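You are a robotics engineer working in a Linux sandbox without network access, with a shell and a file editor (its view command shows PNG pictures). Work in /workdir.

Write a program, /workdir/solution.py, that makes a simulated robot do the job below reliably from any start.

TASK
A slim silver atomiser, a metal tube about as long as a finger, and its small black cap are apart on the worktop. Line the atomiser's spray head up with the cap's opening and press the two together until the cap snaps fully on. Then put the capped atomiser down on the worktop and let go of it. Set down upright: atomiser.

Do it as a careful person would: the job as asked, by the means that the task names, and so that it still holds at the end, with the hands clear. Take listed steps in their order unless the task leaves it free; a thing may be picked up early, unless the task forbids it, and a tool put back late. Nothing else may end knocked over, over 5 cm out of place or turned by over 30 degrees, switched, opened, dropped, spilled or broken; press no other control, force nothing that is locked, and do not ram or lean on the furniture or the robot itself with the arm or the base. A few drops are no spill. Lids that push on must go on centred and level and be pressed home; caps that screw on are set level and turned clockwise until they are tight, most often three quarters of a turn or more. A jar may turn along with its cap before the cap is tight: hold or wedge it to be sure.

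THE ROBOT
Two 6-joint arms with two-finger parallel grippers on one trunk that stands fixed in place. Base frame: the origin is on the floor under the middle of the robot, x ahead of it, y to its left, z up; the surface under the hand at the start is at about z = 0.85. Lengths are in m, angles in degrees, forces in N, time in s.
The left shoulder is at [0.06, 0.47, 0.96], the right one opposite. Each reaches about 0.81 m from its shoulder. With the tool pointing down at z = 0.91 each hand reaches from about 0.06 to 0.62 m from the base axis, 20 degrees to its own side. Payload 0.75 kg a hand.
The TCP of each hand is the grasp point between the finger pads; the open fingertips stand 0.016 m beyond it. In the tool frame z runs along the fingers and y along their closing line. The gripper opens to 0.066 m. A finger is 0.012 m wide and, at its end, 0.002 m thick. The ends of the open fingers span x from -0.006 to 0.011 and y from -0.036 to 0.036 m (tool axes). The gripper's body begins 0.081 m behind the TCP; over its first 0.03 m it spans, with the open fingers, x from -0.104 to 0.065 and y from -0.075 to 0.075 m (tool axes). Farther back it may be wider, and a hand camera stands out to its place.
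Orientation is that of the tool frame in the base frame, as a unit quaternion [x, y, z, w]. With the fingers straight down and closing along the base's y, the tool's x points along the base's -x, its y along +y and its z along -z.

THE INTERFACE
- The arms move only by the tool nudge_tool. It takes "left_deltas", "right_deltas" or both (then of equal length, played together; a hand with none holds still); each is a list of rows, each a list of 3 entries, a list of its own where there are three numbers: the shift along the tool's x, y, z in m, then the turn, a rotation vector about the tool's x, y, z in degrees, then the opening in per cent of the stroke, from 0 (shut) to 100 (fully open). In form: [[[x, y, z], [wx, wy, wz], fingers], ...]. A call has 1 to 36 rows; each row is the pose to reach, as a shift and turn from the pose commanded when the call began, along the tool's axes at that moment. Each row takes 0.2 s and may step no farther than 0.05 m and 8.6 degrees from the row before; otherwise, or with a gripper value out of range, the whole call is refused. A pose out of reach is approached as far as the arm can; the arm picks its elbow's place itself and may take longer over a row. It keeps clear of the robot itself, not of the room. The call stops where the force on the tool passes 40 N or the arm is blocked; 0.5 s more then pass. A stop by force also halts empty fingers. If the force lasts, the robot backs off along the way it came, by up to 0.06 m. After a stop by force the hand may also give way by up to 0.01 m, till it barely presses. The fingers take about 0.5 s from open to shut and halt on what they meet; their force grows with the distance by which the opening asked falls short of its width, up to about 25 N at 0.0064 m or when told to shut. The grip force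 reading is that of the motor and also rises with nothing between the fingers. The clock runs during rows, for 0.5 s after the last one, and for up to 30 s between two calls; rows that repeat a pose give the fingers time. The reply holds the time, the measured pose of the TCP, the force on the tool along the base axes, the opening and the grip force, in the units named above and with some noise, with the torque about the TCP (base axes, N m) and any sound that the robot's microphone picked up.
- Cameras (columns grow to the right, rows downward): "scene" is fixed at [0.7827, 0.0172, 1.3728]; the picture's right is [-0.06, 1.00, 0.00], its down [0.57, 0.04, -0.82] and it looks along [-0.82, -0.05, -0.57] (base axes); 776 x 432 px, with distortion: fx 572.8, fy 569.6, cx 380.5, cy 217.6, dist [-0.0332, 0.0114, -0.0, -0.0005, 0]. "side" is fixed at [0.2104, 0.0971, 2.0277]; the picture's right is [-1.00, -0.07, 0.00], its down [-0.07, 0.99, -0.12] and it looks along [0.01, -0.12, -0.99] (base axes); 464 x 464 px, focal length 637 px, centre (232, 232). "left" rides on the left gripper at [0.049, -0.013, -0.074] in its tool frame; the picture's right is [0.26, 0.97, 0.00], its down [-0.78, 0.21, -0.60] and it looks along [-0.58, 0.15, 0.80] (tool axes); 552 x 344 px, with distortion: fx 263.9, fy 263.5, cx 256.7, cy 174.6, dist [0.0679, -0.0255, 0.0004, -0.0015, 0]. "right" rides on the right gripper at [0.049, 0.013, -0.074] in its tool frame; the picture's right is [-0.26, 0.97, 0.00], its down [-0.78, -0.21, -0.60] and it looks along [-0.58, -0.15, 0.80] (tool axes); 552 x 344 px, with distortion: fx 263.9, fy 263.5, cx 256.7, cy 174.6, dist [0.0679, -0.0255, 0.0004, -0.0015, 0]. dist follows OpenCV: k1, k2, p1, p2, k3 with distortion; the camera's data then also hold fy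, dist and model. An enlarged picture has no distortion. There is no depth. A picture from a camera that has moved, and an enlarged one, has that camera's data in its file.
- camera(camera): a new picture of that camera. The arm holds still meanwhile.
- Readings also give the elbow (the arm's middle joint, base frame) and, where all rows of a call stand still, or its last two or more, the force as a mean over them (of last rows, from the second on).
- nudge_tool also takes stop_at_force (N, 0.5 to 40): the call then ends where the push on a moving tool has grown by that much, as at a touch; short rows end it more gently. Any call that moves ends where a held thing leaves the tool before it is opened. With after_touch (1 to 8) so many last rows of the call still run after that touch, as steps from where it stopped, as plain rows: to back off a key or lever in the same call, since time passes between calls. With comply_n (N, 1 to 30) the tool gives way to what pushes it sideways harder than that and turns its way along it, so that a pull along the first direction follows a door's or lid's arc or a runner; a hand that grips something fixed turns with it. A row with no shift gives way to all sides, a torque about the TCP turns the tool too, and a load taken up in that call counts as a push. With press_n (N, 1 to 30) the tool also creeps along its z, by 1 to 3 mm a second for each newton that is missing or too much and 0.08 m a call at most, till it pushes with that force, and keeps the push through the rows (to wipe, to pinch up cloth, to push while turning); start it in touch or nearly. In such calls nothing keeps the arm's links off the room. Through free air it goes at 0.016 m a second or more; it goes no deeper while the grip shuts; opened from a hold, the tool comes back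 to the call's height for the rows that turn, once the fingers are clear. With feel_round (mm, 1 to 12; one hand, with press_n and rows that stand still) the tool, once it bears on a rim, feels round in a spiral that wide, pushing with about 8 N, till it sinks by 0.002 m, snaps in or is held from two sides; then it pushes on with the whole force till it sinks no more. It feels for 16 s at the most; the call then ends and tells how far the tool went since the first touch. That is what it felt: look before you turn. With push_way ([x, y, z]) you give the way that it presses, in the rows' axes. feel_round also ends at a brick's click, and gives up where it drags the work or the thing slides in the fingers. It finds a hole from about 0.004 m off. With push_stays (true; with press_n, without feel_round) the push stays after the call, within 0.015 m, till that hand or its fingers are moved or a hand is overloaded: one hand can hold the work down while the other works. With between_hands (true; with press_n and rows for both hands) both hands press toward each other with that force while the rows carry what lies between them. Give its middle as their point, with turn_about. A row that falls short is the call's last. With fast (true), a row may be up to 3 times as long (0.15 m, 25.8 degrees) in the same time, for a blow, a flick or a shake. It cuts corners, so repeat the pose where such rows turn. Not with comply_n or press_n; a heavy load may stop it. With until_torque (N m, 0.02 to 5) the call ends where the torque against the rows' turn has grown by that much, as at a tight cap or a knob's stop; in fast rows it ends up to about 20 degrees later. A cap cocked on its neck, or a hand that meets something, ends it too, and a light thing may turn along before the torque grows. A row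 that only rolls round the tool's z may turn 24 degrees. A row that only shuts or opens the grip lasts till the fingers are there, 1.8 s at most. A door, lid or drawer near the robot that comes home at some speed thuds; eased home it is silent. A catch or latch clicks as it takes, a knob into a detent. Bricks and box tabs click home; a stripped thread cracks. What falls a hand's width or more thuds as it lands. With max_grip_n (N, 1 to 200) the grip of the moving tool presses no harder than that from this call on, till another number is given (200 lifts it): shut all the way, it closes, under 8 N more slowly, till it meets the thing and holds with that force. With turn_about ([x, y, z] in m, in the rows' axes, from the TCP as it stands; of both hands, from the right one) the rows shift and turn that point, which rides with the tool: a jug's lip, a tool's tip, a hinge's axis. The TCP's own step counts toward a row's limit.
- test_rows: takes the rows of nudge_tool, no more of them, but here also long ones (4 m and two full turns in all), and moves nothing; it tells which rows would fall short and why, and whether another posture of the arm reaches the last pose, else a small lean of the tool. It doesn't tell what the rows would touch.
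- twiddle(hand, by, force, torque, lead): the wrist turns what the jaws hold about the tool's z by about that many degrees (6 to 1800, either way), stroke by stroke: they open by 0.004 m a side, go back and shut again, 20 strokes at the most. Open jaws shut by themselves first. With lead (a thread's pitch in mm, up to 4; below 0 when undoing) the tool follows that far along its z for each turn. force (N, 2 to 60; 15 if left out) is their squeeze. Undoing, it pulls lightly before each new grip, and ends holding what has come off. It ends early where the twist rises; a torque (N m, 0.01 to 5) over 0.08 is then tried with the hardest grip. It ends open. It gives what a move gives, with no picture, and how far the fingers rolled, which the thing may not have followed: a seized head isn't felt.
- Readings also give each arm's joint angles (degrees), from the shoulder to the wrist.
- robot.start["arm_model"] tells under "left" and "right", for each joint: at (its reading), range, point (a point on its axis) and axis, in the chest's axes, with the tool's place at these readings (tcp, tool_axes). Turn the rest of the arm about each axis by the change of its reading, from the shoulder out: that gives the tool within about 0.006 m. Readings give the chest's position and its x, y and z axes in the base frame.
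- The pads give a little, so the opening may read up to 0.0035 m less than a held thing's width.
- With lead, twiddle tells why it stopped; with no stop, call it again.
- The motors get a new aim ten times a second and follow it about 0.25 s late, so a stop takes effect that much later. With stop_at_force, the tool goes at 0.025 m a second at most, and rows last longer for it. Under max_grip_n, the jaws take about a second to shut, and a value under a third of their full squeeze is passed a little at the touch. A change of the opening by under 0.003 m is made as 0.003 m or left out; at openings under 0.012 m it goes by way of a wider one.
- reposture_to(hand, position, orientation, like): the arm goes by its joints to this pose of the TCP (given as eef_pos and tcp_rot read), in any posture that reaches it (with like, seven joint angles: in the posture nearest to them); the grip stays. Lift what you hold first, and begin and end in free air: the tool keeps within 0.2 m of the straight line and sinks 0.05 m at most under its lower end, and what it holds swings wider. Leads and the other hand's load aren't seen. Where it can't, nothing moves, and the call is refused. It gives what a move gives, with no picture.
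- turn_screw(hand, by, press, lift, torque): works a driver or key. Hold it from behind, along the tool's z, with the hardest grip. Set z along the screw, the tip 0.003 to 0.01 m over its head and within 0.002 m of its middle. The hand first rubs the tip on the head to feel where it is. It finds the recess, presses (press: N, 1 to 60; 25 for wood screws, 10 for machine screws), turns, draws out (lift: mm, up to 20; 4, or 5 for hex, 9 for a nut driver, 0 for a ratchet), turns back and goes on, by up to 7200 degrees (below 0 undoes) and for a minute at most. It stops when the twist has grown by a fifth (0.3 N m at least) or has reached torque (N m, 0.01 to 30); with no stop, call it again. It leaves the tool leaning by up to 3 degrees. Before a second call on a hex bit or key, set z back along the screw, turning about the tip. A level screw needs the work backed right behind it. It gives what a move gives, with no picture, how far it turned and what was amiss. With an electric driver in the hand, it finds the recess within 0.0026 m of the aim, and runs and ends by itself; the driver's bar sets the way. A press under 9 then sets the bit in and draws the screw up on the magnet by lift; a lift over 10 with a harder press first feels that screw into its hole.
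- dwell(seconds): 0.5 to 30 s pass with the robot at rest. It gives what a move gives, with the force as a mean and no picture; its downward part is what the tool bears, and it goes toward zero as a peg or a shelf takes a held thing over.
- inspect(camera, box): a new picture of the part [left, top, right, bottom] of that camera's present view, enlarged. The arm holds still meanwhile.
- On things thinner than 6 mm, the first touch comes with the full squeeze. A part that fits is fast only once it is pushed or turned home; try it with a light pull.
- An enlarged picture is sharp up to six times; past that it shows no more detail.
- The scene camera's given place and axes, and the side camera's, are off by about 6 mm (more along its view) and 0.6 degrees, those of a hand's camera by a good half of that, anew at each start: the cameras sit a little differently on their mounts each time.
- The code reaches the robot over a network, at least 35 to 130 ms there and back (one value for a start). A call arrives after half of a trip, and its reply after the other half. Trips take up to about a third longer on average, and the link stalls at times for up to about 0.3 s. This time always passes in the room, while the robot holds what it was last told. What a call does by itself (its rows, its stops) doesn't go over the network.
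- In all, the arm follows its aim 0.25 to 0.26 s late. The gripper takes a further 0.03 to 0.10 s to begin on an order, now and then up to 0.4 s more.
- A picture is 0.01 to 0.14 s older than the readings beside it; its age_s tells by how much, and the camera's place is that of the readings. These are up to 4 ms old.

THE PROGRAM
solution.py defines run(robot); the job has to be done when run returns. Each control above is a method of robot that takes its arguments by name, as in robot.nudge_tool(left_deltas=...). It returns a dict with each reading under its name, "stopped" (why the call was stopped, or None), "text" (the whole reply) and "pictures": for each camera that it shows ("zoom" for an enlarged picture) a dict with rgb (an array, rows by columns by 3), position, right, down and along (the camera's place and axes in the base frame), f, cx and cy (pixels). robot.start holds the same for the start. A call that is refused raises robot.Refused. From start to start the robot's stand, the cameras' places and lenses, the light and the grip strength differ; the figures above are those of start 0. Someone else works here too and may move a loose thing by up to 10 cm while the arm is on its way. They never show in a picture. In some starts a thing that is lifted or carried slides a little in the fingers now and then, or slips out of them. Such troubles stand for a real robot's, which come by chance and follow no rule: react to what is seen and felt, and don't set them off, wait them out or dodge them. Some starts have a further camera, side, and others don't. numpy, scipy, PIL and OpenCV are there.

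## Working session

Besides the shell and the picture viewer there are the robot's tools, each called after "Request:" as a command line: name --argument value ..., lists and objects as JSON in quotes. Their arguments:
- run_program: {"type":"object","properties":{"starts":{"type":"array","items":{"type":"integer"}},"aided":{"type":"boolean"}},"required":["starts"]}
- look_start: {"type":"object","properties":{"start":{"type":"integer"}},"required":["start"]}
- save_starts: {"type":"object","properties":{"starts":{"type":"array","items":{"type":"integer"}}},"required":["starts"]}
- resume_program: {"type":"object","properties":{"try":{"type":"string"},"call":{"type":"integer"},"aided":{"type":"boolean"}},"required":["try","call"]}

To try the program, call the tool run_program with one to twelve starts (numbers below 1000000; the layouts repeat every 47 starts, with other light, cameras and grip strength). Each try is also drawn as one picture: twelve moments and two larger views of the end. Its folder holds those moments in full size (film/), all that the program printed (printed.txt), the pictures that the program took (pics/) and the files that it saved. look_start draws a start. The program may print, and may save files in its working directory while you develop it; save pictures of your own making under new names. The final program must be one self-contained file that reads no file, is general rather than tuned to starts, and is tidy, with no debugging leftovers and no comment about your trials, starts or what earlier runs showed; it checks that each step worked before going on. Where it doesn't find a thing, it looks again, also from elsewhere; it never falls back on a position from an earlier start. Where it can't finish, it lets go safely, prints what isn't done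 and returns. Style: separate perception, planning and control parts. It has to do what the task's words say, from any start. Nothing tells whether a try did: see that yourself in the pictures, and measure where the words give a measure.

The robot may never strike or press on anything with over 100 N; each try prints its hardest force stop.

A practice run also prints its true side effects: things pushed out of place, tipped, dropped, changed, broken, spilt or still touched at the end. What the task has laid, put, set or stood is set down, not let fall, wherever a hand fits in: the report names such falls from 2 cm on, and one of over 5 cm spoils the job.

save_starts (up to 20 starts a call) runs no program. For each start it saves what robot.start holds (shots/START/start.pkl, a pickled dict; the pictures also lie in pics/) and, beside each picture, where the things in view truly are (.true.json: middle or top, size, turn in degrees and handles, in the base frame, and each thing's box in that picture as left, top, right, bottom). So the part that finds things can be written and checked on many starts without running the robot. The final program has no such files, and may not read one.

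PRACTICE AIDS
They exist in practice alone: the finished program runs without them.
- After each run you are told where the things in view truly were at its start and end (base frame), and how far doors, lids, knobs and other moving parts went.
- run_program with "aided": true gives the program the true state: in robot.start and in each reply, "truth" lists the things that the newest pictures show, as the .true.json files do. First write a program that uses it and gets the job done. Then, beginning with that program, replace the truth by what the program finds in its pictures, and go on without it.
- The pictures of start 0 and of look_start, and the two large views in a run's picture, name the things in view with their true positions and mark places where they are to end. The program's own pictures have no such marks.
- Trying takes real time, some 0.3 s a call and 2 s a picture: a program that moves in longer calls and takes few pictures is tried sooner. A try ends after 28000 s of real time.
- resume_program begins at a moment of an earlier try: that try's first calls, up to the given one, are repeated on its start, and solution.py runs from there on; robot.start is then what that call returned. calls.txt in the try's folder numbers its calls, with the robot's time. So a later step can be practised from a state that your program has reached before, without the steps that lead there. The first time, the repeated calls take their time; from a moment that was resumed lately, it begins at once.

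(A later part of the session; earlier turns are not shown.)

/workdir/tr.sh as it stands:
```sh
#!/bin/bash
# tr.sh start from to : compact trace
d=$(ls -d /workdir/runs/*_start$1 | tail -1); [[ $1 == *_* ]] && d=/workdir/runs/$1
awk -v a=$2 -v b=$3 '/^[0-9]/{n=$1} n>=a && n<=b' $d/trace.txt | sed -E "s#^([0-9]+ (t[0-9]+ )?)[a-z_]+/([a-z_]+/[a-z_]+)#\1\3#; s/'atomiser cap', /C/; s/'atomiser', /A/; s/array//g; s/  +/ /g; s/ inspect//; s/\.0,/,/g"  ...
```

```bash
cd /workdir && cat src/p1_fit.py src/p3_cam.py
```

```text
# ===================================================================================== perception

# How much of a fitted outline must lie on edges.
SEEN, CLEARLY_SEEN = 0.25, 0.37


class View:
    """A picture with its camera, and the fingers that may be in the way."""

    def __init__(self, picture, frame=None, fingers=None):
        self.fingers = fingers
        self.rgb = np.ascontiguousarray(picture["rgb"])
        self.frame = frame or self.given_frame(picture)
        self.focal = np.array([picture["f"], picture.get("fy", picture["f"])], float)
        self.centre = np.array([picture["cx"], picture["cy"]], float)
        self.dist = [float(k) for k in picture.get("dist", [0] * 5)]
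        self.size = np.array(self.rgb.shape[1::-1])

    @staticmethod
    def given_frame(picture):
        axes = np.array([picture["right"], picture["down"], picture["along"]], float).T
        return Frame(np.array(picture["position"], float), Rotation.from_matrix(axes).as_matrix())

    def pixels(self, x, y, z):
        """Columns and rows of points given in the camera's frame."""
        z = np.maximum(z, 0.005)
        x, y = x / z, y / z
        if any(self.dist):
            k1, k2, p1, p2 = self.dist[:4]
            r2 = np.minimum(x * x + y * y, 2.0)
            scale = 1 + r2 * (k1 + k2 * r2) + 2 * (p1 * y + p2 * x)
            x, y = x * scale + p2 * r2, y * scale + p1 * r2
        return x * float(self.focal[0]) + float(self.centre[0]), y * float(self.focal[1]) + float(self.centre[1])

    def project(self, points):
        local = (np.asarray(points) - self.frame.p) @ self.frame.R
        return np.stack(self.pixels(local[..., 0], local[..., 1], local[..., 2]), axis=-1)

    def shows(self, points, margin=0):
        uv = self.project(points)
        ahead = (np.asarray(points) - self.frame.p) @ self.frame.R[:, 2] > 0.01
        return ahead & np.all((uv >= margin) & (uv <= self.size - 1 - margin), axis=-1)

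    def scale_at(self, point):
        """Pixels per metre."""
        return self.focal[0] / max((point - self.frame.p) @ self.frame.R[:, 2], 0.02)


class EdgeMap:
    """For each direction, how clearly a sharp edge with that normal runs through each pixel (0 to 1).

    Faint edges count almost as much as strong ones, soft shading does not count. With dark_inside,
    only edges count that get brighter along the normal.
    """

    BINS = 12

    def __init__(self, view, box, dark_inside):
        low = np.clip(np.floor(box[0]), 0, view.size - 16).astype(int)
        high = np.clip(np.ceil(box[1]), low + 16, view.size).astype(int)
        self.low = low
        image = view.rgb[low[1]:high[1], low[0]:high[0]].astype(np.float32)
        grey = image.mean(axis=2)
        colour = np.dstack([grey, 0.5 * (image[..., 0] - image[..., 2])])
        along_normal, against_normal = [], []
        y, x = np.mgrid[-7:8, -7:8].astype(np.float32)
        for angle in np.arange(self.BINS) * np.pi / self.BINS:
            n, t = x * np.cos(angle) + y * np.sin(angle), y * np.cos(angle) - x * np.sin(angle)
            fine, wide = (n * np.exp(-0.5 * (n / s) ** 2 - 0.5 * (t / 2.8) ** 2) for s in (0.9, 2.2))
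            fine, wide = (cv2.filter2D(colour, -1, k / np.sum(k * n), borderType=cv2.BORDER_REPLICATE) for k in (fine, wide))
            slope = np.hypot(fine[..., 0], fine[..., 1])
            sharp = np.maximum(slope - 0.8 * np.hypot(wide[..., 0], wide[..., 1]), 0)
            peak = cv2.dilate(sharp, ((np.abs(n) <= 2.1) & (np.abs(t) <= 0.71)).astype(np.uint8))
            floor = 0.35 + 5 * np.percentile(sharp, 65)
            strength = sharp ** 2 / (peak ** 2 + floor ** 2) * (0.75 + 0.25 * peak / (peak + 4))
            along_normal.append((strength, fine[..., 0] > 0, slope))
        strongest = np.max([slope for _, _, slope in along_normal], axis=0) + 1e-3
        planes = [(s * np.clip(slope / strongest * 2.2 - 0.6, 0, 1), rising) for s, rising, slope in along_normal]
        if dark_inside:
            self.planes = [s * rising for s, rising in planes] + [s * ~rising for s, rising in planes]
        else:
            self.planes = [s for s, _ in planes]
        self.planes = [np.pad(plane.astype(np.float32), 1) for plane in self.planes]
        any_edge = np.max([s for s, _ in planes], axis=0).astype(np.float32)
        clutter = cv2.GaussianBlur(cv2.dilate(any_edge ** 2, None), (0, 0), 1)
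        self.clutter = np.pad(np.maximum(clutter - np.percentile(clutter, 60), 0), 1)
        self.spread(0)

    def spread(self, pixels):
        """Widen the edges, so that a rough pose already feels them."""
        planes = self.planes
        if pixels:
            disc = cv2.getStructuringElement(cv2.MORPH_ELLIPSE, (2 * int(pixels / 2 + 0.5) + 1,) * 2)
            planes = [cv2.GaussianBlur(cv2.dilate(plane, disc), (0, 0), pixels / 2) for plane in planes]
            planes = [np.pad(plane[1:-1, 1:-1], 1) for plane in planes]
        self.stack = np.vstack(planes + [self.clutter])

    def sample(self, u, v, normal, any_direction=False):
        height, width = self.planes[0].shape
        index = np.rint(normal * (self.BINS / np.pi)).astype(np.int32) % len(self.planes)
        index = np.where(any_direction, len(self.planes), index)
        u = np.clip(u - float(self.low[0] - 1), 0, width - 1)
        v = np.clip(v - float(self.low[1] - 1), 0, height - 1) + index * height
        return cv2.remap(self.stack, u.astype(np.float32), v.astype(np.float32), cv2.INTER_LINEAR)


def search(edges, merit, dimensions, spreads, population=220, rounds=14):
    """Differential evolution from a unit normal prior, on ever sharper edges. Returns the best vector."""
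    rng = np.random.default_rng(0)
    pool = rng.normal(size=(population * 8, dimensions))

    def value_of(x):
        return merit(x) - 0.006 * np.sum(x * x, axis=1)

    for spread in spreads:
        edges.spread(spread)
        value = value_of(pool)
        keep = np.argsort(-value)[:population]
        pool, value = pool[keep], value[keep]
        for _ in range(rounds if spread else 2 * rounds):
            elite = pool[rng.choice(np.argsort(-value)[:population // (4 if spread else 10)], population)]
            step = rng.uniform(0.3, 0.9, (population, 1))
            trial = pool + step * (pool[rng.permutation(population)] - pool[rng.permutation(population)])
            trial += (elite - pool) * rng.uniform(0, 0.5 if spread else 1.0, (population, 1))
            trial_value = value_of(trial)
            better = trial_value > value
            pool[better], value[better] = trial[better], trial_value[better]
    return pool[np.argmax(value)]


def hidden_by(part, points, eye, margin=-0.15 * MM):
    """Which points the part, grown by the margin, covers from the eye."""
    along = np.r_[np.arange(0.4, 12, 0.6), np.arange(12, 90, 2.0)] * MM
    probes = points[:, None] + unit(eye - points)[:, None] * along[:, None] - part.foot
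    height = probes @ part.axis
    radius = np.linalg.norm(probes - height[..., None] * part.axis, axis=-1)
    inside = [(radius < r + margin) & (height > z0 - margin) & (height < z1 + margin) for r, z0, z1 in part.shape.sections]
    return np.any(inside, axis=(0, 2))


class Outline:
    """Sample points on the visible edges of a part, tied to the side that faces the camera.

    behind is a part that may hide this one, opening adds the edge of the cap's bore, and alone adds
    a band round the part where edges count against it.
    """

    def __init__(self, view, part, behind=None, opening=False, alone=False):
        self.view, eye = view, view.frame.p
        self.rows = self._edge_rows(part, (eye - part.foot) @ part.axis, opening)
        points = self.points(part)
        keep = self._in_sight(points, 0.3 * MM) & ~hidden_by(part, points, eye)
        if behind:
            keep &= ~hidden_by(behind, points, eye)
        self.share = self.rows[keep, 5].sum() / self.rows[:, 5].sum()
        self.rows = self.rows[keep]
        self.total = self.rows[:, 5].sum()
        if alone:
            self.rows = np.vstack([self.rows, self._band_rows(part)])

    def _in_sight(self, points, margin):
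        view = self.view
        return view.shows(points, 3) & ~(view.fingers.cover(points, view.frame.p, margin) if view.fingers else np.False_)

    @staticmethod
    def _edge_rows(part, eye_height, opening):
        """Rows of radius, height, way round (-1 to 1 on the near side, up to 3 on the far), on an arc, outward, weight."""
        sections, rows = part.shape.sections, []
        for i, (r, z0, z1) in enumerate(sections):
            count = int(np.clip((z1 - z0) / (1.1 * MM), 6, 28))
            weight = (8 if part.shape.black else 4.5) * ((z1 - z0) / (12 * MM)) ** 0.35 / count
            for z in z0 + (np.arange(count) + 0.5) / count * (z1 - z0):
                rows += [(r, z, side, 0, side, weight) for side in (-1, 1)]
            for z, outward, neighbour in ((z0, -1, i - 1), (z1, 1, i + 1)):
                beyond = sections[neighbour][0] if 0 <= neighbour < len(sections) else 0
                if beyond > r or (beyond == r and outward < 0):
                    continue
                face_seen = (eye_height - z) * outward > 0 and beyond < r
                for k in np.linspace(-0.85, 0.85, 11):
                    if face_seen:
                        rows.append((r, z, 2 + k, 1, outward, 0.6))
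                    if not (face_seen and part.shape.black):
                        rows.append((r, z, k, 1, outward, 0.3 if face_seen else 0.6))
                    elif outward < 0 and opening:
                        rows += [(BORE, z, k, 1, 1, 0.5), (BORE, z, 2 + k, 1, -1, 0.5)]
        return np.array(rows, np.float32)

    def _band_rows(self, part):
        eye, inner = self.view.frame.p, max(0.7 * MM, 3.5 / self.view.scale_at(part.middle))
        rows = np.array([(r, z, side, 0, side, -1 if 0 < z < min(SHOULDER, part.length) else -2.5)
                         for r in np.arange(0.9, 14, 1.5) * MM for side in (-1, 1)
                         for z in np.arange(-0.021, part.length + 0.021, 2.5 * MM) + r / 3], np.float32)
        points = self.points(part, rows)
        beyond = points + 0.03 * unit(points - eye)
        rows = rows[self._in_sight(points, 2 * MM) & hidden_by(part, beyond, eye, inner + 3.5 * MM) & ~hidden_by(part, beyond, eye, inner)]
        rows[:, 5] *= 1.5 * self.total / max(-rows[:, 5].sum(), 1)
        return rows

    def _local(self, foot, axis, rows):
        """Points, their tangents and outward directions in the camera's frame, each (3, poses, samples)."""
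        camera = self.view.frame
        foot, axis = ((foot - camera.p) @ camera.R).astype(np.float32), (axis @ camera.R).astype(np.float32)
        toward = axis * np.sum(foot * axis, axis=1, keepdims=True) - foot
        distance = np.linalg.norm(toward, axis=1, keepdims=True)
        toward /= distance
        across = np.cross(axis, toward)
        foot, axis, toward, across = (v.T[:, :, None] for v in (foot, axis, toward, across))
        r, z, k, on_arc, outward, _ = rows.T
        limb = np.arccos(np.minimum(r / distance, 0.95))
        angle = np.where(k > 1, np.float32(np.pi) + (k - 2) * (np.float32(np.pi) - limb), k * limb)
        cos, sin = np.cos(angle), np.sin(angle)
        radial = cos * toward + sin * across
        tangent = np.where(on_arc > 0, (cos * across - sin * toward) * np.where(k > 1, outward, -outward), axis * outward)
        return foot + z * axis + r * radial, tangent

    def points(self, part, rows=None):
        local = self._local(part.foot[None], part.axis[None], self.rows if rows is None else rows)[0]
        return self.view.frame.place(local[:, 0].T)

    def support(self, edges, foot, axis):
        """Per pose, the weighted share of the outline that lies on edges."""
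        (x, y, z), (tx, ty, tz) = self._local(foot, axis, self.rows)
        u, v = self.view.pixels(x, y, z)
        normal = np.arctan2(tx * z - x * tz, y * tz - ty * z)
        return edges.sample(u, v, normal, self.rows[:, 5] < 0) @ self.rows[:, 5] / self.total


def fit_part(view, guess, shift, lean, pivot=None, **outline_options):
    """The pose near the guess whose outline fits the picture best.

    shift holds up to three displacements, lean up to two changes of the axis; each is one standard
    deviation of the guess's error. The part leans about the height pivot on its axis.
    """
    shift, lean = np.reshape(shift, (-1, 3)), np.reshape(lean, (-1, 3))
    pivot = guess.length / 2 if pivot is None else pivot
    part = guess
    for narrowing in (1.0, 0.25):
        outline = Outline(view, part, **outline_options)
        if outline.share < 0.15:
            return part._replace(score=0.0)
        start = part

        def poses(x):
            axis = unit(start.axis + narrowing * x[:, len(shift):] @ lean)
            return start.at(pivot) + narrowing * x[:, :len(shift)] @ shift - pivot * axis, axis

        if narrowing == 1.0:
            scale = view.scale_at(guess.at(pivot))
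            reach = scale * (np.linalg.norm(shift, axis=1).max() + 0.3 * guess.length * np.linalg.norm(lean))
            pixels = view.project(outline.points(part))
            edges = EdgeMap(view, (pixels.min(axis=0) - 3 * reach - 12, pixels.max(axis=0) + 3 * reach + 12), guess.shape.black)
        widest = np.clip(narrowing * reach / 4, 1.5, 12)
        spreads = [s for s in (widest, widest / 2, widest / 4) if s > 1.2] + [0]
        best = search(edges, lambda x: outline.support(edges, *poses(x)), len(shift) + len(lean), spreads)
        foot, axis = poses(best[None])
        part = Part(guess.shape, foot[0], axis[0], float(outline.support(edges, foot, axis)[0]))
    return part


def fit_resting(view, guess, spread, alone):
    """Fit a part that stands or lies on the worktop."""
    if guess.standing:
        lean = np.eye(3)[:2] * 3 * DEG
    else:
        lean = [np.cross(UP, guess.axis) * min(spread / guess.length, 0.3), UP * 2.5 * DEG]
    part = fit_part(view, guess, np.diag([spread, spread, spread if view.fingers else 3 * MM]), lean, alone=alone)
    return part._replace(score=part.score * min(Outline(view, part).share / 0.6, 1))


def fit_held(view, guess, grip_height, slack):
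    """Fit a part between the view's own fingers, where it can only slide and turn in the plane of the pads."""
    closing = view.fingers.tool.R[:, 1]
    across = np.cross(guess.axis, closing)
    shift = [guess.axis * 4 * MM * slack, across * 2.5 * MM * slack, closing * 0.5 * MM]
    return fit_part(view, guess, shift, [across * 5 * DEG * slack, closing * 0.7 * DEG], grip_height)


def sight_axes(view, part):
    """Directions at a part that is about upright: sideways in the picture, up in the picture, and away from the eye."""
    away = unit(part.top - view.frame.p)
    sideways = unit(np.cross(away, part.axis))
    return np.array([sideways, np.cross(sideways, away), away])


def fit_upright(view, guess, spread, pivot, **outline_options):
    """Fit a part that the other hand holds about upright. Its depth is the least certain."""
    shift = sight_axes(view, guess) * [[spread], [spread], [1.5 * spread]]
    return fit_part(view, guess, shift, np.eye(3)[:2] * 3 * DEG, pivot, **outline_options)


def weighted_mean(estimates):
    """Fuses (vector, three directions, the standard deviations along them) into one vector."""
    weights = [directions.T @ np.diag(np.power(deviations, -2.0)) @ directions for _, directions, deviations in estimates]
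    return np.linalg.solve(sum(weights), sum(weight @ vector for weight, (vector, _, _) in zip(weights, estimates)))


def cap_over_head(sightings):
    """From views of both parts, as if the tube were upright: the cap's opening from the head's top, and the cap's axis.

    A view is exact sideways and vague in depth, so two views from different sides complete each other.
    """
    offsets, axes = [], []
    for view, tube, cap, lean_error in sightings:
        upright = turn_onto(tube.axis, UP)
        directions = sight_axes(view, tube) @ upright.T
        offsets.append((upright @ (cap.foot - tube.top), directions, np.array([0.2, 0.8, 4]) * MM))
        axes.append((upright @ cap.axis, directions, np.array([lean_error, 3 * DEG, 3 * DEG])))
    return weighted_mean(offsets), unit(weighted_mean(axes))


class Fingers:
    """A hand's two fingers, each a wedge that narrows to its tip."""

    # In the tool's frame, with the fingers shut: the edges that the hand's camera sees against the background.
    EDGES = np.array([[14.5, 15.6, -14], [9.2, 0.2, 16], [-1.0, 0.1, 16], [-11.6, 2.9, -14]]) * MM
    TIP = np.array([7, 0, 16]) * MM

    def __init__(self, tool, width):
        self.tool, self.width = tool, width

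    def outline(self):
        """Points on the fingertips' edges and the edges' directions."""
        points, tangents = [], []
        for side in (1, -1):
            corners = (self.EDGES + [0, self.width / 2, 0]) * [1, side, 1]
            for a, b, count in zip(corners, corners[1:], (12, 8, 12)):
                points += [a + (b - a) * (k + 1) / (count + 1) for k in range(count)]
                tangents += [(a - b) * side] * count
        return self.tool.p + np.array(points) @ self.tool.R.T, np.array(tangents) @ self.tool.R.T

    def contain(self, points, margin):
        x, y, z = np.moveaxis((points - self.tool.p) @ self.tool.R, -1, 0)
        back, y = 16 * MM - z, np.abs(y) - self.width / 2
        return ((back > -margin) & (back < 0.12) & (x > -1 * MM - 0.35 * back - margin) & (x < 9.2 * MM + 0.18 * back + margin)
                & (y > 0.06 * back - margin) & (y < 1 * MM + 0.52 * back + margin))

    def cover(self, points, eye, margin):
        """Which points the fingers hide from the eye."""
        along = np.r_[np.arange(2, 20, 1), np.arange(20, 120, 2)] * MM
        return self.contain(points[:, None] + unit(eye - points)[:, None] * along[:, None], margin).any(axis=1)


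def find_mount_error(view, fingers):
    """How far a hand's camera sits from its given place, from where it sees its own fingertips; and the fit's score."""
    points, tangents = fingers.outline()
    pixels = view.project(points)
    edges = EdgeMap(view, (pixels.min(axis=0) - 40, pixels.max(axis=0) + 40), True)
    step = view.project(points + 0.01 * tangents) - pixels
    normal = np.arctan2(-step[:, 0], step[:, 1])
    spread = np.diag([3, 3, 6]) * MM @ view.frame.R.T

    def merit(x):
        seen = view.project(points - (x @ spread)[:, None])
        return edges.sample(seen[..., 0], seen[..., 1], normal).mean(axis=1)

    best = search(edges, merit, 3, (8, 4, 2, 0), population=120)
    return best @ spread, merit(best[None])[0]


class Camera:
    """A fixed camera, or with an arm the one on its hand."""

    def __init__(self, link, name, arm=None):
        self.link, self.name, self.arm = link, name, arm
        self.first = link.robot.start["pictures"][name]
        self.mount_error, self.calibrated = np.zeros(3), False
        if arm:
            self.mount = arm.frame.inverse() @ View.given_frame(self.first)
            self.calibrate(self.first)

    def calibrate(self, picture):
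        """Correct the mount by the open fingertips, if they show clearly."""
        error, score = find_mount_error(View(picture), self.arm.fingers)
        if score > 0.5:
            self.mount_error, self.calibrated = error @ self.arm.frame.R, True

    def view_of(self, picture, frame=None):
        if not self.arm:
            return View(picture)
        frame = frame or View.given_frame(picture)
        return View(picture, frame.shifted(self.arm.frame.R @ self.mount_error), self.arm.fingers)

    @property
    def field(self):
        """Where things would show in a picture taken now."""
        return self.view_of(self.first, self.arm and self.arm.frame @ self.mount)

    def picture(self):
        picture = self.link.call("camera", camera=self.name)["pictures"][self.name]
        if self.arm and not self.calibrated and self.arm.width > 0.06:
            self.calibrate(picture)
        return self.view_of(picture)

    def close_up(self, points, margin):
        """A view enlarged to the points and a margin around them."""
        field = self.field
        pixels = field.project(points)
        half = np.ptp(pixels, axis=0) / 2 + margin * field.scale_at(np.mean(points, axis=0))
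        zoom = np.clip(np.min(field.size / 2 / half), 1, 6)
        if zoom < 1.15:
            return self.picture()
        half = field.size / 2 / zoom
        middle = np.clip((pixels.min(axis=0) + pixels.max(axis=0)) / 2, half, field.size - half)
        box = [int(round(edge)) for edge in np.r_[middle - half, middle + half]]
        return self.view_of(self.link.call("inspect", camera=self.name, box=box)["pictures"]["zoom"])

    def check(self, part, spread):
        """The resting part as it is seen now, near where it is thought to be, or None."""
        seen = fit_resting(self.close_up(part.ends, RADIUS + 2.5 * spread), part, spread, not part.standing)
        return seen if seen.score > SEEN else None

    def find(self, shape, near=None):
        """Search the whole picture for a resting part, nearest places first. None if it doesn't show."""
        guesses = TopView(self.picture()).guesses(shape)
        if near is not None:
            guesses.sort(key=lambda guess: distance(guess.middle, near) / 0.15 - np.log(guess.score))
        fits = []
        for _ in range(4):
            if not guesses or any(fit.score > CLEARLY_SEEN for fit in fits):
                break
            rivals = [guess for guess in guesses if distance(guess.middle, guesses[0].middle) < 0.025]
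            guesses = [guess for guess in guesses if distance(guess.middle, rivals[0].middle) >= 0.025]
            view = self.close_up(rivals[0].ends, 0.025)
            rivals += [rival.reversed() for rival in rivals if not (rival.standing or shape.black)]
            fits += [fit_resting(view, rival, 7 * MM, True) for rival in rivals]
        best = max(fits, key=lambda fit: fit.score + (0.06 if fit.standing and shape.black else 0), default=None)
        return best if best and best.score > SEEN else None
```

```bash
cd /workdir && cat src/p2_map.py src/p4_plan.py harness.py vw.py
```

```text
Blob = namedtuple("Blob", "middle direction length width darkness isolation")


class TopView:
    """A picture redrawn as a map of the worktop within the arms' reach."""

    CELL = 1.5 * MM
    CORNER, EXTENT = np.array([0.16, -0.5]), np.array([0.52, 1.0])

    def __init__(self, view):
        self.view = view
        cells = np.moveaxis(np.indices((self.EXTENT / self.CELL).astype(int)), 0, -1)
        self.places = np.dstack([self.CORNER + cells * self.CELL, np.full(cells.shape[:2], TABLE_Z + RADIUS)])
        pixels = view.project(self.places).astype(np.float32)
        grey = cv2.remap(cv2.cvtColor(view.rgb, cv2.COLOR_RGB2GRAY), pixels, None, cv2.INTER_LINEAR, borderMode=cv2.BORDER_REPLICATE)
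        self.seen = view.shows(self.places)
        self.grey = cv2.GaussianBlur(grey.astype(np.float32), (0, 0), 0.7) + 4
        self.ground = cv2.medianBlur(grey, 51).astype(np.float32) + 4

    def blobs(self):
        """Small patches that are darker than the surface around them."""
        if not self.seen.any():
            return
        on_worktop = self.seen & (self.ground > 0.55 * np.percentile(self.ground[self.seen], 92))
        shade = (1 - self.grey / self.ground) * on_worktop
        for threshold in (0.1, 0.22, 0.55):
            mask = cv2.morphologyEx((shade > threshold).astype(np.uint8), cv2.MORPH_CLOSE, np.ones((5, 5), np.uint8))
            count, labels, stats, _ = cv2.connectedComponentsWithStats(mask)
            for label in range(1, count):
                column, row, columns, rows, area = stats[label]
                if area < 50 or max(columns, rows) > 110:
                    continue
                window = np.s_[max(row - 10, 0):row + rows + 10, max(column - 10, 0):column + columns + 10]
                inside = labels[window] == label
                distance = cv2.distanceTransform((~inside).astype(np.uint8), cv2.DIST_L2, 3)
                ring = self.grey[window][(distance > 4) & (distance < 10)]
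                places = self.places[window][inside]
                across, along = np.linalg.eigh(np.cov(places[:, :2].T))[1].T
                (a0, a1), (b0, b1) = (np.percentile(places[:, :2] @ way, [1, 99]) for way in (along, across))
                middle = np.r_[along * (a0 + a1) / 2 + across * (b0 + b1) / 2, places[0, 2]]
                isolation = np.mean(np.abs(ring / np.median(ring) - 1) < 0.12)
                yield Blob(middle, np.r_[along, 0], a1 - a0, b1 - b0, np.percentile(shade[window][inside], 60), isolation)

    def footprint(self, part, directions):
        """How far the part's image on the map extends along each direction."""
        eye, across = self.view.frame.p, np.linalg.svd(part.axis[None])[2][1:]
        circle = np.array([[np.cos(a), np.sin(a)] for a in np.arange(12) * np.pi / 6]) @ across
        points = np.vstack([part.at(z) + r * circle for r, *ends in part.shape.sections for z in ends])
        places = eye + (points - eye) * ((self.places[0, 0, 2] - eye[2]) / np.minimum(points[:, 2:] - eye[2], -0.01))
        return np.ptp(places @ np.transpose(directions), axis=0)

    def guesses(self, shape):
        """Resting poses of the shape that would explain a blob, the likeliest first."""
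        length, eye, found = shape.sections[-1][2], self.view.frame.p, []
        for blob in self.blobs():
            raised = eye + (blob.middle - eye) * (TABLE_Z + length / 2 - eye[2]) / (blob.middle[2] - eye[2])
            turns = np.arange(4) * np.pi / 4 if shape.black else [0]
            lying = [heading(azimuth(blob.direction) + angle) for angle in turns]
            end_on = angle_between(eye - blob.middle, UP) < 25 * DEG and not shape.black
            for middle, axis in [(raised, UP)] * (not end_on) + [(blob.middle, axis) for axis in lying]:
                part = Part(shape, middle - axis * length / 2, axis)
                expected = self.footprint(part, [blob.direction, np.cross(UP, blob.direction)])
                misfit = (np.array([blob.length, blob.width]) - expected) / (0.15 * expected + [3 * MM, 5 * MM])
                tone = np.clip((blob.darkness - 0.45) / 0.3, 0, 1)
                score = np.exp(-0.5 * misfit @ misfit) * blob.isolation ** 2 * (tone if shape.black else 1 - 0.7 * tone)
                found.append(part._replace(score=score))
        distinct = []
        for part in sorted(found, key=lambda part: -part.score):
            if part.score > 0.08 and not any(np.linalg.norm(part.middle - other.middle) < 0.015
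                                             and abs(part.axis @ other.axis) > 0.9 for other in distinct):
                distinct.append(part)
        return distinct

    def bare(self, parts):
        """Which cells show the even, empty worktop round the parts. The parts themselves count as empty."""
        slope = np.hypot(*np.gradient(np.log(cv2.GaussianBlur(self.grey, (0, 0), 1.2))))
        at_parts = np.any([distance(self.places, part.middle) < 0.02 for part in parts], axis=0)
        even = self.seen & (slope < 0.012) & (self.ground > 0.6 * np.median(self.ground[at_parts]))
        _, labels, stats, _ = cv2.connectedComponentsWithStats((~even).astype(np.uint8))
        area = stats[labels, cv2.CC_STAT_AREA]
        even |= (area < 300) | (area < 4000) & np.isin(labels, labels[at_parts])
        labels = cv2.connectedComponents(cv2.erode(even.astype(np.uint8), np.ones((7, 7))))[1]
        return np.isin(labels, labels[at_parts]) & (labels > 0)


# ======================================================================================= planning

class Kinematics:
    """One arm's chain of six joints."""

    JOINTS = [0, 1, 3, 4, 5, 6]

    def __init__(self, start, side):
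        model = start["arm_model"][side]
        chest = Frame(np.array(start["chest position"], float), np.array(start["chest axes"], float).T)
        self.zero = np.radians(model["at"])[self.JOINTS]
        self.limits = np.radians(model["range"])[self.JOINTS].T + [[3 * DEG], [-3 * DEG]]
        self.points = chest.place(np.array(model["point"])[self.JOINTS])
        self.axes = unit(np.array(model["axis"])[self.JOINTS] @ chest.R.T)
        self.tool = chest @ Frame(np.array(model["tcp"]), Rotation.from_matrix(np.transpose(model["tool_axes"])).as_matrix())
        self.shoulder = self.points[1]
        self.side = np.sign(self.shoulder[1])

    def chain(self, joints):
        """The tool's frame and its Jacobian."""
        link, points, axes = Frame(np.zeros(3), np.eye(3)), [], []
        for point, axis, angle in zip(self.points, self.axes, joints - self.zero):
            points.append(link.place(point))
            axes.append(link.R @ axis)
            rotation = turn(axis * angle)
            link = link @ Frame(point - rotation @ point, rotation)
        tool = link @ self.tool
        return tool, np.vstack([np.cross(axes, tool.p - np.array(points)).T, np.transpose(axes)])

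    def pose(self, joints):
        return self.chain(joints)[0]

    def approach(self, frame, joints, rounds=40):
        """The joint angles, found from the given ones, that come nearest to the frame, and the distance left."""
        weights = np.array([1, 1, 1, 0.2, 0.2, 0.2])
        for _ in range(rounds):
            tool, jacobian = self.chain(joints)
            error = weights * np.r_[frame.p - tool.p, rotvec(frame.R @ tool.R.T)]
            if error @ error < 1e-11:
                break
            jacobian = weights[:, None] * jacobian
            damping = (1e-6 + 0.05 * error @ error) * np.eye(6)
            joints = np.clip(joints + np.linalg.solve(jacobian.T @ jacobian + damping, jacobian.T @ error), *self.limits)
        return joints, np.linalg.norm(error)

    def posture(self, frame):
        """Joint angles that reach the frame with the elbow up and bent and the wrist bent forward, or None.

        Between two such postures the wrist never straightens, where it would follow rows badly.
        """
        for forearm in (0, 90, -90):
            for roll in (0, 120, -120):
                joints, error = self.approach(frame, np.r_[self.zero[:3], np.radians([forearm, 55, roll])])
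                if error < 0.5 * MM and joints[4] > 10 * DEG and joints[2] > 20 * DEG:
                    return joints
        return None

    def reaches(self, *frames):
        return all(self.posture(frame) is not None for frame in frames)

    def bearing(self, point):
        return azimuth(point - self.shoulder)

    def swing(self, start, goal, is_clear):
        """A path that turns all joints evenly, with the shoulder raised wherever is_clear asks for it."""
        path = []
        for joints in np.linspace(start, goal, int(np.abs(goal - start).max() / (4 * DEG)) + 3)[1:-1]:
            for _ in range(25):
                tool, jacobian = self.chain(joints)
                if is_clear(tool):
                    break
                joints[1] += np.sign(jacobian[2, 1]) * DEG
            path.append(joints)
        return path + [goal]


class Hull:
    """A hand with its camera as boxes in the tool's frame."""

    BODY = np.array([[[-104, -24, -130], [-55, 24, -88]], [[-60, -18, -125], [-15, 18, -100]], [[-25, -75, -111], [25, 75, -81]],
                     [[25, -30, -111], [65, 30, -81]], [[-25, -30, -220], [25, 30, -111]]]) * MM
    FINGERS = np.array([[[-25, -50, -81], [22, 50, -30]], [[-12, -40, -30], [14, 40, 14]]]) * MM

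    def __init__(self, tool, held=None):
        self.tool = tool
        grid = np.reshape(np.meshgrid(*[np.linspace(0, 1, count) for count in (3, 5, 3)]), (3, -1)).T
        self.boxes = np.vstack([self.BODY, self.FINGERS])
        points = [low + grid * (high - low) for low, high in self.boxes]
        self.points = tool.place(np.vstack(points + ([np.linspace(*held.ends, 6)] if held else [])))

    @property
    def height(self):
        return self.points[:, 2].min() - TABLE_Z

    def gap(self, other):
        local = self.tool.inverse().place(other.points)[:, None]
        return distance(local, np.clip(local, self.boxes[:, 0], self.boxes[:, 1])).min()


# Where a held part's axis crosses between the pads, in the tool's frame.
GRIP_POINT = np.array([3, 0, 8]) * MM
# Leaning farther with the camera uppermost, the gripper's body meets the worktop.
MAX_LEAN = 33 * DEG
# The angle between the hands, seen from above, while they work together.
HANDS_APART = 132 * DEG
# The height on a part's axis that is gripped, the fingers' pitch when it is held upright, and what will still do for each.
Grip = namedtuple("Grip", "height pitch heights pitches")
TUBE_GRIP = Grip(41 * MM, 61 * DEG, (28 * MM, 52 * MM), (51 * DEG, 69 * DEG))
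GRIPS = {TUBE: TUBE_GRIP, CAPPED: TUBE_GRIP, CAP: Grip(15.5 * MM, 48 * DEG, (8 * MM, 26 * MM), (32 * DEG, 68 * DEG))}
Layout = namedtuple("Layout", "spot holder_toward capper_toward")


def hand_axes(toward, pitch, roll=0.0):
    """The tool's axes with the fingers leaning by pitch from straight down, toward that azimuth.

    Without roll the hand's camera is on the lower side.
    """
    return Rotation.from_euler("ZYZ", [toward, np.pi - pitch, roll]).as_matrix()


def grip_of(held):
    """The gripped height and the pitch of a part given in the tool's frame."""
    return (GRIP_POINT - held.foot) @ held.axis, np.arctan2(-held.axis[0], -held.axis[2])


def well_held(held):
    grip = GRIPS[held.shape]
    return all(low < value < high for value, (low, high) in zip(grip_of(held), (grip.heights, grip.pitches)))


def frame_at(part, axes):
    return Frame(part.at(GRIPS[part.shape].height) - axes @ GRIP_POINT, axes)


def working_grip(part, toward):
    """The tool's frame for taking a resting part so that it can then be held upright."""
    pitch = GRIPS[part.shape].pitch
    if part.standing:
        return frame_at(part, turn_onto(UP, part.axis) @ hand_axes(toward, pitch))
    axes = hand_axes(azimuth(-part.axis), min(np.pi / 2 - pitch, MAX_LEAN), np.pi)
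    return frame_at(part, turn_onto(level(part.axis), part.axis) @ axes)


def plain_grip(part, toward):
    """The tool's frame for taking a resting part from above, only to move it."""
    if part.standing:
        return working_grip(part, toward)
    along = -part.axis if heading(toward) @ part.axis < 0 else part.axis
    return frame_at(part, hand_axes(azimuth(along), 0))


def stand_off(part, grip, share=1.0):
    """Where a hand looks at a resting part before it closes in, or a share of the way back to there."""
    return grip.shifted(share * (-0.09 * grip.R[:, 2] if part.standing else 0.085 * UP + 0.01 * grip.R[:, 0]))


def can_take(kinematics, part, grip):
    """Whether the arm reaches the grip and its approach, with the hand's body on the arm's side of the part."""
    from_own_side = level(grip.R[:, 2]) @ heading(kinematics.bearing(part.middle)) > -0.01
    return from_own_side and kinematics.reaches(grip.shifted(-0.015 * UP), stand_off(part, grip))


def upright_frame(held, foot, axis, toward):
    """The tool's frame that gives a held part this foot and this nearly vertical axis."""
    axes = hand_axes(toward, grip_of(held)[1])
    axes = turn_onto(axes @ held.axis, axis) @ axes
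    return Frame(foot - axes @ held.foot, axes)


def lying_frame(held, middle, toward):
    """The tool's frame that lays a held part as flat as the hand allows, its foot toward that azimuth."""
    pitch = grip_of(held)[1]
    if pitch > 0:
        axes = hand_axes(toward, np.clip(np.pi / 2 - pitch, -MAX_LEAN, MAX_LEAN), np.pi)
    else:
        axes = hand_axes(toward, np.clip(np.pi / 2 + pitch, -MAX_LEAN, MAX_LEAN))
    return Frame(middle - axes @ held.middle, axes)


def rank_spots(top_views, parts):
    """Places on the worktop, best first: near the first part, with empty worktop all round."""
    bare = np.any([top.bare(parts) for top in top_views], axis=0).astype(np.uint8)
    room = cv2.distanceTransform(bare, cv2.DIST_L2, 5)[::10, ::10].ravel() * TopView.CELL
    spots = top_views[0].places[::10, ::10].reshape(-1, 3) - RADIUS * UP
    cost = distance(spots, parts[0].middle) + 2 * np.maximum(0.07 - room, 0)
    return spots[np.argsort(cost)[:300]]


def side_approach(kinematics, point):
    """An azimuth for flat fingers at this point that leaves the wrist well bent."""
    return kinematics.bearing(point) + kinematics.side * 24 * DEG


def plan_layout(holder, capper, spots, cap=None):
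    """Where to hold the tube and from which sides, so that both arms reach it and a resting cap can still be taken."""
    for spot in spots:
        capper_toward = side_approach(capper, spot)
        layout = Layout(spot, capper_toward + capper.side * HANDS_APART, capper_toward)
        tube = Part(TUBE, spot, UP)
        holding = working_grip(tube, layout.holder_toward)
        capping = working_grip(Part(CAP, tube.top, UP), capper_toward)
        if (cap is None or leaves_room(holding, tube, capper, cap)) and holder.reaches(holding) and capper.reaches(capping):
            return layout
    return None


def leaves_room(holding, tube, capper, cap):
    """Whether the other hand gets at the resting cap while one holds the tube."""
    grip, obstacle = working_grip(cap, side_approach(capper, cap.middle)), Hull(holding, holding.inverse() @ tube)
    frames = [grip, stand_off(cap, grip), grip.shifted(0.06 * UP)]
    return all(Hull(frame).gap(obstacle) > 0.035 for frame in frames)


def parking_frame(kinematics):
    return Frame(np.array([0.28, 0.27 * kinematics.side, TABLE_Z + 0.2]), hand_axes(-kinematics.side * 40 * DEG, 15 * DEG))


def lookout_frames(kinematics):
    """Poses from which a hand's camera sees its half of the worktop."""
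    places = [(0.26, 0.1), (0.38, 0.1), (0.28, 0.3)]
    axes = hand_axes(-kinematics.side * 35 * DEG, 0)
    return [Frame(np.array([x, y * kinematics.side, TABLE_Z + 0.22]), axes) for x, y in places]


# ---- development harness
import pickle, time, sys, traceback
np.set_printoptions(precision=4, suppress=True, linewidth=200)
LOG = []; TRUTH = {}; TEXT = []
def say(*a): TEXT.append(' '.join(str(x) for x in a))
def stack():
    f, names = sys._getframe(2), []
    while f:
        if f.f_code.co_name[0] not in '_<' and isinstance(f.f_locals.get('self'), (Job, Hand, Camera)) and f.f_code.co_name not in ('run', 'send', 'follow', 'close_up', 'picture'): names.append(f.f_code.co_name)
        f = f.f_back
    return '/'.join(names[::-1][-3:])
def extra(r): return [l[:110] for l in r['text'].split('\n') if not l.startswith(('left', 'right', 'chest', 't:')) and l.strip()]
_call = Link.call
def _logged(self, control, **arguments):
    reply = _call(self, control, **arguments)
    entry = {'control': control, 'tag': stack(), 'args': {k: v for k, v in arguments.items() if 'deltas' not in k}, 'fits': [], 'truth': reply.get('truth')}
    for t in reply.get('truth') or []: TRUTH[t['name']] = t
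    entry['pictures'] = {c: {k: v for k, v in p.items() if k != 'rgb'} for c, p in reply.get('pictures', {}).items()}
    for c, p in reply.get('pictures', {}).items():
        entry['file'] = f'v{len(LOG):03d}.jpg'; cv2.imwrite(entry['file'], p['rgb'][..., ::-1], [1, 97]); entry['cam'] = arguments.get('camera')
    entry['reading'] = r = {k: v for k, v in self.reading.items() if k not in ('pictures', 'text', 'truth', 'arm_model')}
    LOG.append(entry)
    if control == 'nudge_tool':
        s = 'left' if 'left_deltas' in arguments else 'right'
        say(len(LOG) - 1, f"t{r['t']:.0f}", entry['tag'], s[0], len(arguments[s + '_deltas']), np.round(np.array(r[s + '_eef_pos']) * 1000, 1), 'w', r[s + '_gripper_width'], 'Fz', r[s + '_ft_force'][2], extra(reply) or '')
    else:
        say(len(LOG) - 1, entry['tag'], arguments.get('camera'), control, [(n[:12], TRUTH[n]['centre'], TRUTH[n]['yaw'], TRUTH[n]['tilt']) for n in ('atomiser', 'atomiser cap') if any(t['name'] == n for t in reply.get('truth') or [])])
    return reply
Link.call = _logged
_fit = fit_part
def fit_part(view, guess, *a, **k):
    p = _fit(view, guess, *a, **k)
    pk = lambda q: (q.shape.name, q.foot, q.axis, q.score)
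    e = [e for e in LOG if e.get('file')][-1]
    e['frame'] = tuple(view.frame); e['fits'].append(dict(guess=pk(guess), fit=pk(p), args=a, opening=k.get('opening', False), behind=k.get('behind') and pk(k['behind'])))
    say('    fit', p.shape.name[:6], round(p.score, 2), np.round(p.middle * 1000, 1), np.round(p.axis, 2), 'moved', np.round((p.middle - guess.middle) * 1000, 1), round(angle_between(p.axis, guess.axis) / DEG, 1))
    return p
def traced(cls, name, fmt):
    f = getattr(cls, name)
    def _g(self, *a, **k):
        r = f(self, *a, **k); say('  >>', name, fmt(self, r)); return r
    setattr(cls, name, _g)
_coh = cap_over_head
def cap_over_head(s):
    for one in s: o, a = _coh([one]); say('    view', np.round(o * 1000, 1), np.round(a[:2] / DEG, 1))
    o, a = _coh(s); say('  >> fused', len(s), np.round(o * 1000, 1), np.round(a[:2] / DEG, 1)); return o, a
traced(Job, 'true_axis', lambda s, r: np.round(r[:2] / DEG, 1))
traced(Hand, 'look_at_load', lambda s, r: (r, s.side, np.round(np.array(grip_of(s.held)) / [MM, DEG], 1), np.round(s.held.at(grip_of(s.held)[0]) * 1000, 1)))
traced(Hand, 'grasp', lambda s, r: (s.side, np.round(np.array(grip_of(s.held)) / [MM, DEG], 1), np.round(s.held.at(grip_of(s.held)[0]) * 1000, 1)))
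traced(Job, 'press_home', lambda s, r: s.snapped)
_print = print
def print(*a): _print(*a, f'[{len(LOG)}]'); say('PRINT', *a)
_run = run
def run(robot):
    t = time.process_time()
    try: (scenario if 'scenario' in globals() else _run)(robot)
    finally:
        _print('calls', len(LOG), 'pics', sum('file' in e for e in LOG), 'cpu', round(time.process_time() - t), 't', LOG and LOG[-1]['reading']['t'])
        pickle.dump(LOG, open('log.pkl', 'wb')); open('trace.txt', 'w').write('\n'.join(TEXT) + '\n')
# vw.py run first last [size] : sheet of the pictures with their fits
from dev import *
def vview(e):
    p=dict(list(e['pictures'].values())[0]);p['rgb']=cv2.imread(f"/workdir/runs/{e['run']}/{e['file']}")[...,::-1].copy()
    return View(p,Frame(*e['frame']) if 'frame' in e else None,handof(e,e['cam']) if e['cam'] in ('left','right') else None)
def overlay(e,i,W):
    v=vview(e);s=W/v.size[0];im=cv2.resize(v.rgb[...,::-1],None,fx=s,fy=s,interpolation=cv2.INTER_AREA if s<1 else cv2.INTER_CUBIC);t=f"{e['run'][4:].replace('start','')}:{i} {e['tag'].split('/')[-1]} {e['cam']}"
    for k,f in enumerate(e['fits']):
        p=partof(f['fit']);o=Outline(v,p,f['behind'] and partof(f['behind']),f['opening']);t+=f"\n{p.shape.name[:4]} {p.score:.2f}"
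        if len(o.rows):
            for u in v.project(o.points(p)): cv2.circle(im,tuple(np.round(((u+.5)*s-.5)*16).astype(int).tolist()),14,[(0,0,255),(0,255,0),(255,0,0),(0,255,255)][k%4],-1,cv2.LINE_AA,4)
    return label(im,t)[:int(W*0.63)]
if __name__=='__main__':
    ims=[];W=390
    for a in sys.argv[1:]:
        if a.startswith('W'): W=int(a[1:]);continue
        run,sel=a.split(':');L=loadlog(run if '_' in run else sorted(glob.glob(f'/workdir/runs/*_start{run}'))[-1].split('/')[-1])
        if sel[0].isdigit(): I=[i for r in sel.split(',') for i in range(int(r.split('-')[0]),int(r.split('-')[-1])+1) if i<len(L)]
        else: I=[i for i,e in enumerate(L) if e['tag'].split('/')[-1] in sel.split(',')]
        ims+=[overlay(L[i],i,W) for i in I if L[i].get('file')]
    sheet(ims[:28],1560//W)
```

```bash
cd /workdir && ./tr.sh 5 0 62 lower_to_touch
```

```text
0 sightings/find scene camera [(A[0.317, -0.1, 0.858], -90, 90), (C[0.35, 0.03, 0.862], -90, 0)]
1 sightings/find scene [(A[0.317, -0.1, 0.858], -90, 90), (C[0.35, 0.03, 0.862], -90, 0)]
 fit atomis 0.51 [ 316.8 -104.7 853.9] [-1. 0.01 0.02] moved [ 1. 6.8 -3.9] 1.1
 fit atomis 0.11 [ 316. -107.2 857.8] [1. 0.02 0. ] moved [0.3 4.3 0.1] 1.6
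2 sightings/find scene camera [(A[0.317, -0.1, 0.858], -90, 90), (C[0.35, 0.03, 0.862], -90, 0)]
3 sightings/find scene [(A[0.317, -0.1, 0.858], -90, 90), (C[0.35, 0.03, 0.862], -90, 0)]
 fit cap 0.77 [353.8 27.5 854.4] [-0.03 -0.02 1. ] moved [ 5.8 4.1 -8.1] 1.8
 fit cap 0.61 [354.1 27.8 853.2] [-0.78 -0.62 -0.03] moved [ 2.7 1.6 -4.5] 2.0
 fit cap 0.62 [353.5 27.3 854. ] [0.78 0.62 0.04] moved [ 2.2 1.1 -3.8] 44.4
 fit cap 0.56 [350.1 24.6 858.8] [-0.78 -0.62 -0.01] moved [-1.3 -1.6 1.1] 45.9
4 t9 park/swing_to l 16 [ 276.9 268.6 1050.8] w 0.066 Fz 7.9 
5 t17 pick_up/swing_to r 36 [ 324.2 -108.5 950.8] w 0.066 Fz 5.5 
6 t18 pick_up/swing_to r 2 [ 321.6 -105.5 947.2] w 0.066 Fz 6.6 
7 pick_up/find right camera [(A[0.317, -0.1, 0.858], -90, 90), (C[0.35, 0.03, 0.862], -90, 0)]
8 pick_up/find right [(A[0.317, -0.1, 0.858], -90, 90), (C[0.35, 0.03, 0.862], -90, 0)]
 fit atomis 0.4 [ 307.9 -111.4 854.7] [-0.99 0.11 0.04] moved [ 0.2 -0.5 -3.1] 2.5
 fit atomis 0.21 [ 305.8 -111.3 857.4] [ 0.99 -0.11 -0.01] moved [-1.9 -0.3 -0.3] 1.6
9 t20 move/move r 5 [ 308.1 -110.2 891.7] w 0.0499 Fz 5.0 
10 look/check right [(A[0.263, -0.025, 0.858], 67, 90), (C[0.35, 0.03, 0.862], -90, 0)]
 fit atomis 0.03 [ 308.1 -109.6 853.1] [-0.99 0.1 0.04] moved [ 0.2 1.8 -1.5] 0.4
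PRINT Starting over: the atomiser is no longer in front of the right hand.
11 t22 pick_up/swing_to r 5 [ 311.1 -114.5 947.3] w 0.066 Fz -8.8 
12 pick_up/find right camera [(A[0.263, -0.025, 0.858], 67, 90), (C[0.35, 0.03, 0.862], -90, 0)]
13 pick_up/find right [(A[0.263, -0.025, 0.858], 67, 90), (C[0.35, 0.03, 0.862], -90, 0)]
 fit atomis 0.33 [261.1 -31.5 857.8] [-0.86 0.49 0.11] moved [-2.8 5.5 0. ] 6.6
 fit atomis 0.08 [265.9 -37.8 868.6] [ 0.85 -0.53 0.05] moved [ 2. -0.8 10.8] 2.9
PRINT Starting over: the atomiser has moved.
14 t26 pick_up/swing_to r 10 [269.4 -34.1 951.9] w 0.066 Fz -5.1 
15 pick_up/find right camera [(A[0.263, -0.025, 0.858], 67, 90), (C[0.35, 0.03, 0.862], -90, 0)]
16 pick_up/find right [(A[0.263, -0.025, 0.858], 67, 90), (C[0.35, 0.03, 0.862], -90, 0)]
 fit atomis 0.29 [251.8 -28.5 863.6] [-0.88 0.47 0.05] moved [0.4 0.4 5.9] 2.7
 fit atomis 0.11 [251.4 -28.1 860.3] [ 0.89 -0.46 -0.02] moved [-0. 0.8 2.5] 1.3
17 t29 pick_up/swing_to r 3 [261.5 -32.9 953.7] w 0.066 Fz 2.1 
18 pick_up/find right camera [(A[0.263, -0.025, 0.858], 67, 90), (C[0.35, 0.03, 0.862], -90, 0)]
19 pick_up/find right [(A[0.263, -0.025, 0.858], 67, 90), (C[0.35, 0.03, 0.862], -90, 0)]
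 fit atomis 0.29 [251.8 -29.3 861.9] [-0.88 0.47 0.07] moved [-0.3 1.1 4.2] 3.8
 fit atomis 0.18 [251.8 -29.5 863.9] [ 0.88 -0.47 0.01] moved [-0.2 0.9 6.2] 0.8
20 t32 pick_up/swing_to r 3 [258.9 -32.2 955.6] w 0.066 Fz 2.2 
21 pick_up/find right camera [(A[0.263, -0.025, 0.858], 67, 90), (C[0.35, 0.03, 0.862], -90, 0)]
22 pick_up/find right [(A[0.263, -0.025, 0.858], 67, 90), (C[0.35, 0.03, 0.862], -90, 0)]
 fit atomis 0.33 [252.4 -30.1 863.6] [-0.88 0.47 0.08] moved [-3.5 2.5 5.9] 4.6
 fit atomis 0.25 [258.2 -33.5 872.3] [ 0.88 -0.48 -0.06] moved [ 2.2 -1. 14.6] 3.6
23 t35 move/move r 5 [254.6 -31.2 904.1] w 0.0499 Fz 6.5 
24 look/check right [(A[0.263, -0.025, 0.858], 67, 90), (C[0.35, 0.03, 0.862], -90, 0)]
 fit atomis 0.34 [257.4 -32. 858.9] [-0.87 0.48 0.13] moved [ 5. -1.9 -4.7] 2.9
25 t37 move/move r 2 [256. -32.8 902.3] w 0.0499 Fz -2.6 
36 look/check right camera [(A[0.263, -0.025, 0.858], 67, 90), (C[0.35, 0.03, 0.862], -90, 0)]
 fit atomis 0.25 [256.1 -31.1 860.4] [-0.87 0.48 0.14] moved [-1.3 0.8 -2.1] 0.7
PRINT Starting over: the atomiser is no longer in front of the right hand.
37 t53 move/move r 5 [254.3 -34.1 915.4] w 0.0499 Fz -8.6 
38 t54 pick_up/swing_to r 4 [260.5 -32.9 957. ] w 0.066 Fz -9.7 
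39 pick_up/find right camera [(A[0.263, -0.025, 0.858], 67, 90), (C[0.35, 0.03, 0.862], -90, 0)]
40 pick_up/find right [(A[0.263, -0.025, 0.858], 67, 90), (C[0.35, 0.03, 0.862], -90, 0)]
 fit atomis 0.3 [253.5 -30.4 864.9] [-0.88 0.46 0.11] moved [-3.2 2.2 7.1] 6.3
 fit atomis 0.21 [258.3 -33.1 872.8] [ 0.87 -0.49 -0.06] moved [ 1.7 -0.5 15.1] 3.7
41 t57 pick_up/swing_to r 3 [262.2 -34.1 959.3] w 0.066 Fz 2.9 
42 pick_up/find right camera [(A[0.263, -0.025, 0.858], 67, 90), (C[0.35, 0.03, 0.862], -90, 0)]
43 pick_up/find right [(A[0.263, -0.025, 0.858], 67, 90), (C[0.35, 0.03, 0.862], -90, 0)]
 fit atomis 0.29 [251. -28.7 862.1] [-0.88 0.47 0.07] moved [0.5 0.6 4.3] 4.0
 fit atomis 0.17 [250.8 -28.4 859.9] [ 0.89 -0.46 -0.01] moved [0.4 0.9 2.2] 1.2
44 t60 pick_up/swing_to r 3 [261. -33.9 958.3] w 0.066 Fz 7.3 
45 pick_up/find right camera [(A[0.263, -0.025, 0.858], 67, 90), (C[0.35, 0.03, 0.862], -90, 0)]
46 pick_up/find right [(A[0.263, -0.025, 0.858], 67, 90), (C[0.35, 0.03, 0.862], -90, 0)]
 fit atomis 0.31 [251.1 -28.8 860.9] [-0.88 0.47 0.08] moved [-0. 1. 3.2] 4.9
 fit atomis 0.17 [251.2 -29.2 865.3] [ 0.88 -0.47 -0.01] moved [0.1 0.6 7.5] 0.6
47 t63 move/move r 6 [253.6 -28.2 900.5] w 0.0499 Fz 4.8 
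48 look/check right [(A[0.263, -0.025, 0.858], 67, 90), (C[0.35, 0.03, 0.862], -90, 0)]
 fit atomis 0.33 [257.3 -32.3 858.1] [-0.87 0.47 0.14] moved [ 6.2 -3.6 -2.9] 3.6
49 t65 move/move r 2 [254.3 -31.6 895.5] w 0.0499 Fz -1.2 
58 look/check right camera [(A[0.263, -0.025, 0.858], 67, 90), (C[0.35, 0.03, 0.862], -90, 0)]
 fit atomis 0.24 [256.6 -31.3 860. ] [-0.87 0.48 0.14] moved [-0.8 1. -2.2] 0.4
PRINT Starting over: the atomiser is no longer in front of the right hand.
59 t79 move/move r 5 [253. -33.2 919.1] w 0.0499 Fz -8.9 
60 t80 pick_up/swing_to r 4 [258.2 -32.8 953.9] w 0.066 Fz -9.1 
61 pick_up/find right camera [(A[0.263, -0.025, 0.858], 67, 90), (C[0.35, 0.03, 0.862], -90, 0)]
62 pick_up/find right [(A[0.263, -0.025, 0.858], 67, 90), (C[0.35, 0.03, 0.862], -90, 0)]
 fit atomis 0.31 [253.2 -30.3 864.1] [-0.88 0.47 0.08] moved [-2.3 1.8 6.4] 4.8
 fit atomis 0.17 [254.3 -31. 865.6] [ 0.88 -0.48 -0.01] moved [-1.1 1.1 7.8] 1.1
```

```bash
cd /workdir && python vw.py W520 5:12-13,16,24,36,48,58 && grep -n "PRINT" runs/019_start5/trace.txt
```

```text
21:PRINT Starting over: the atomiser is no longer in front of the right hand.
27:PRINT Starting over: the atomiser has moved.
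59:PRINT Starting over: the atomiser is no longer in front of the right hand.
90:PRINT Starting over: the atomiser is no longer in front of the right hand.
124:PRINT Starting over: the atomiser is no longer in front of the right hand.
157:PRINT Starting over: the atomiser is no longer in front of the right hand.
190:PRINT Starting over: the atomiser is no longer in front of the right hand.
224:PRINT Starting over: the atomiser is no longer in front of the right hand.
256:PRINT Starting over: the atomiser is no longer in front of the right hand.
308:PRINT Starting over: the atomiser had to be laid within easier reach.
484:PRINT The atomiser is capped and stands on the worktop.
```

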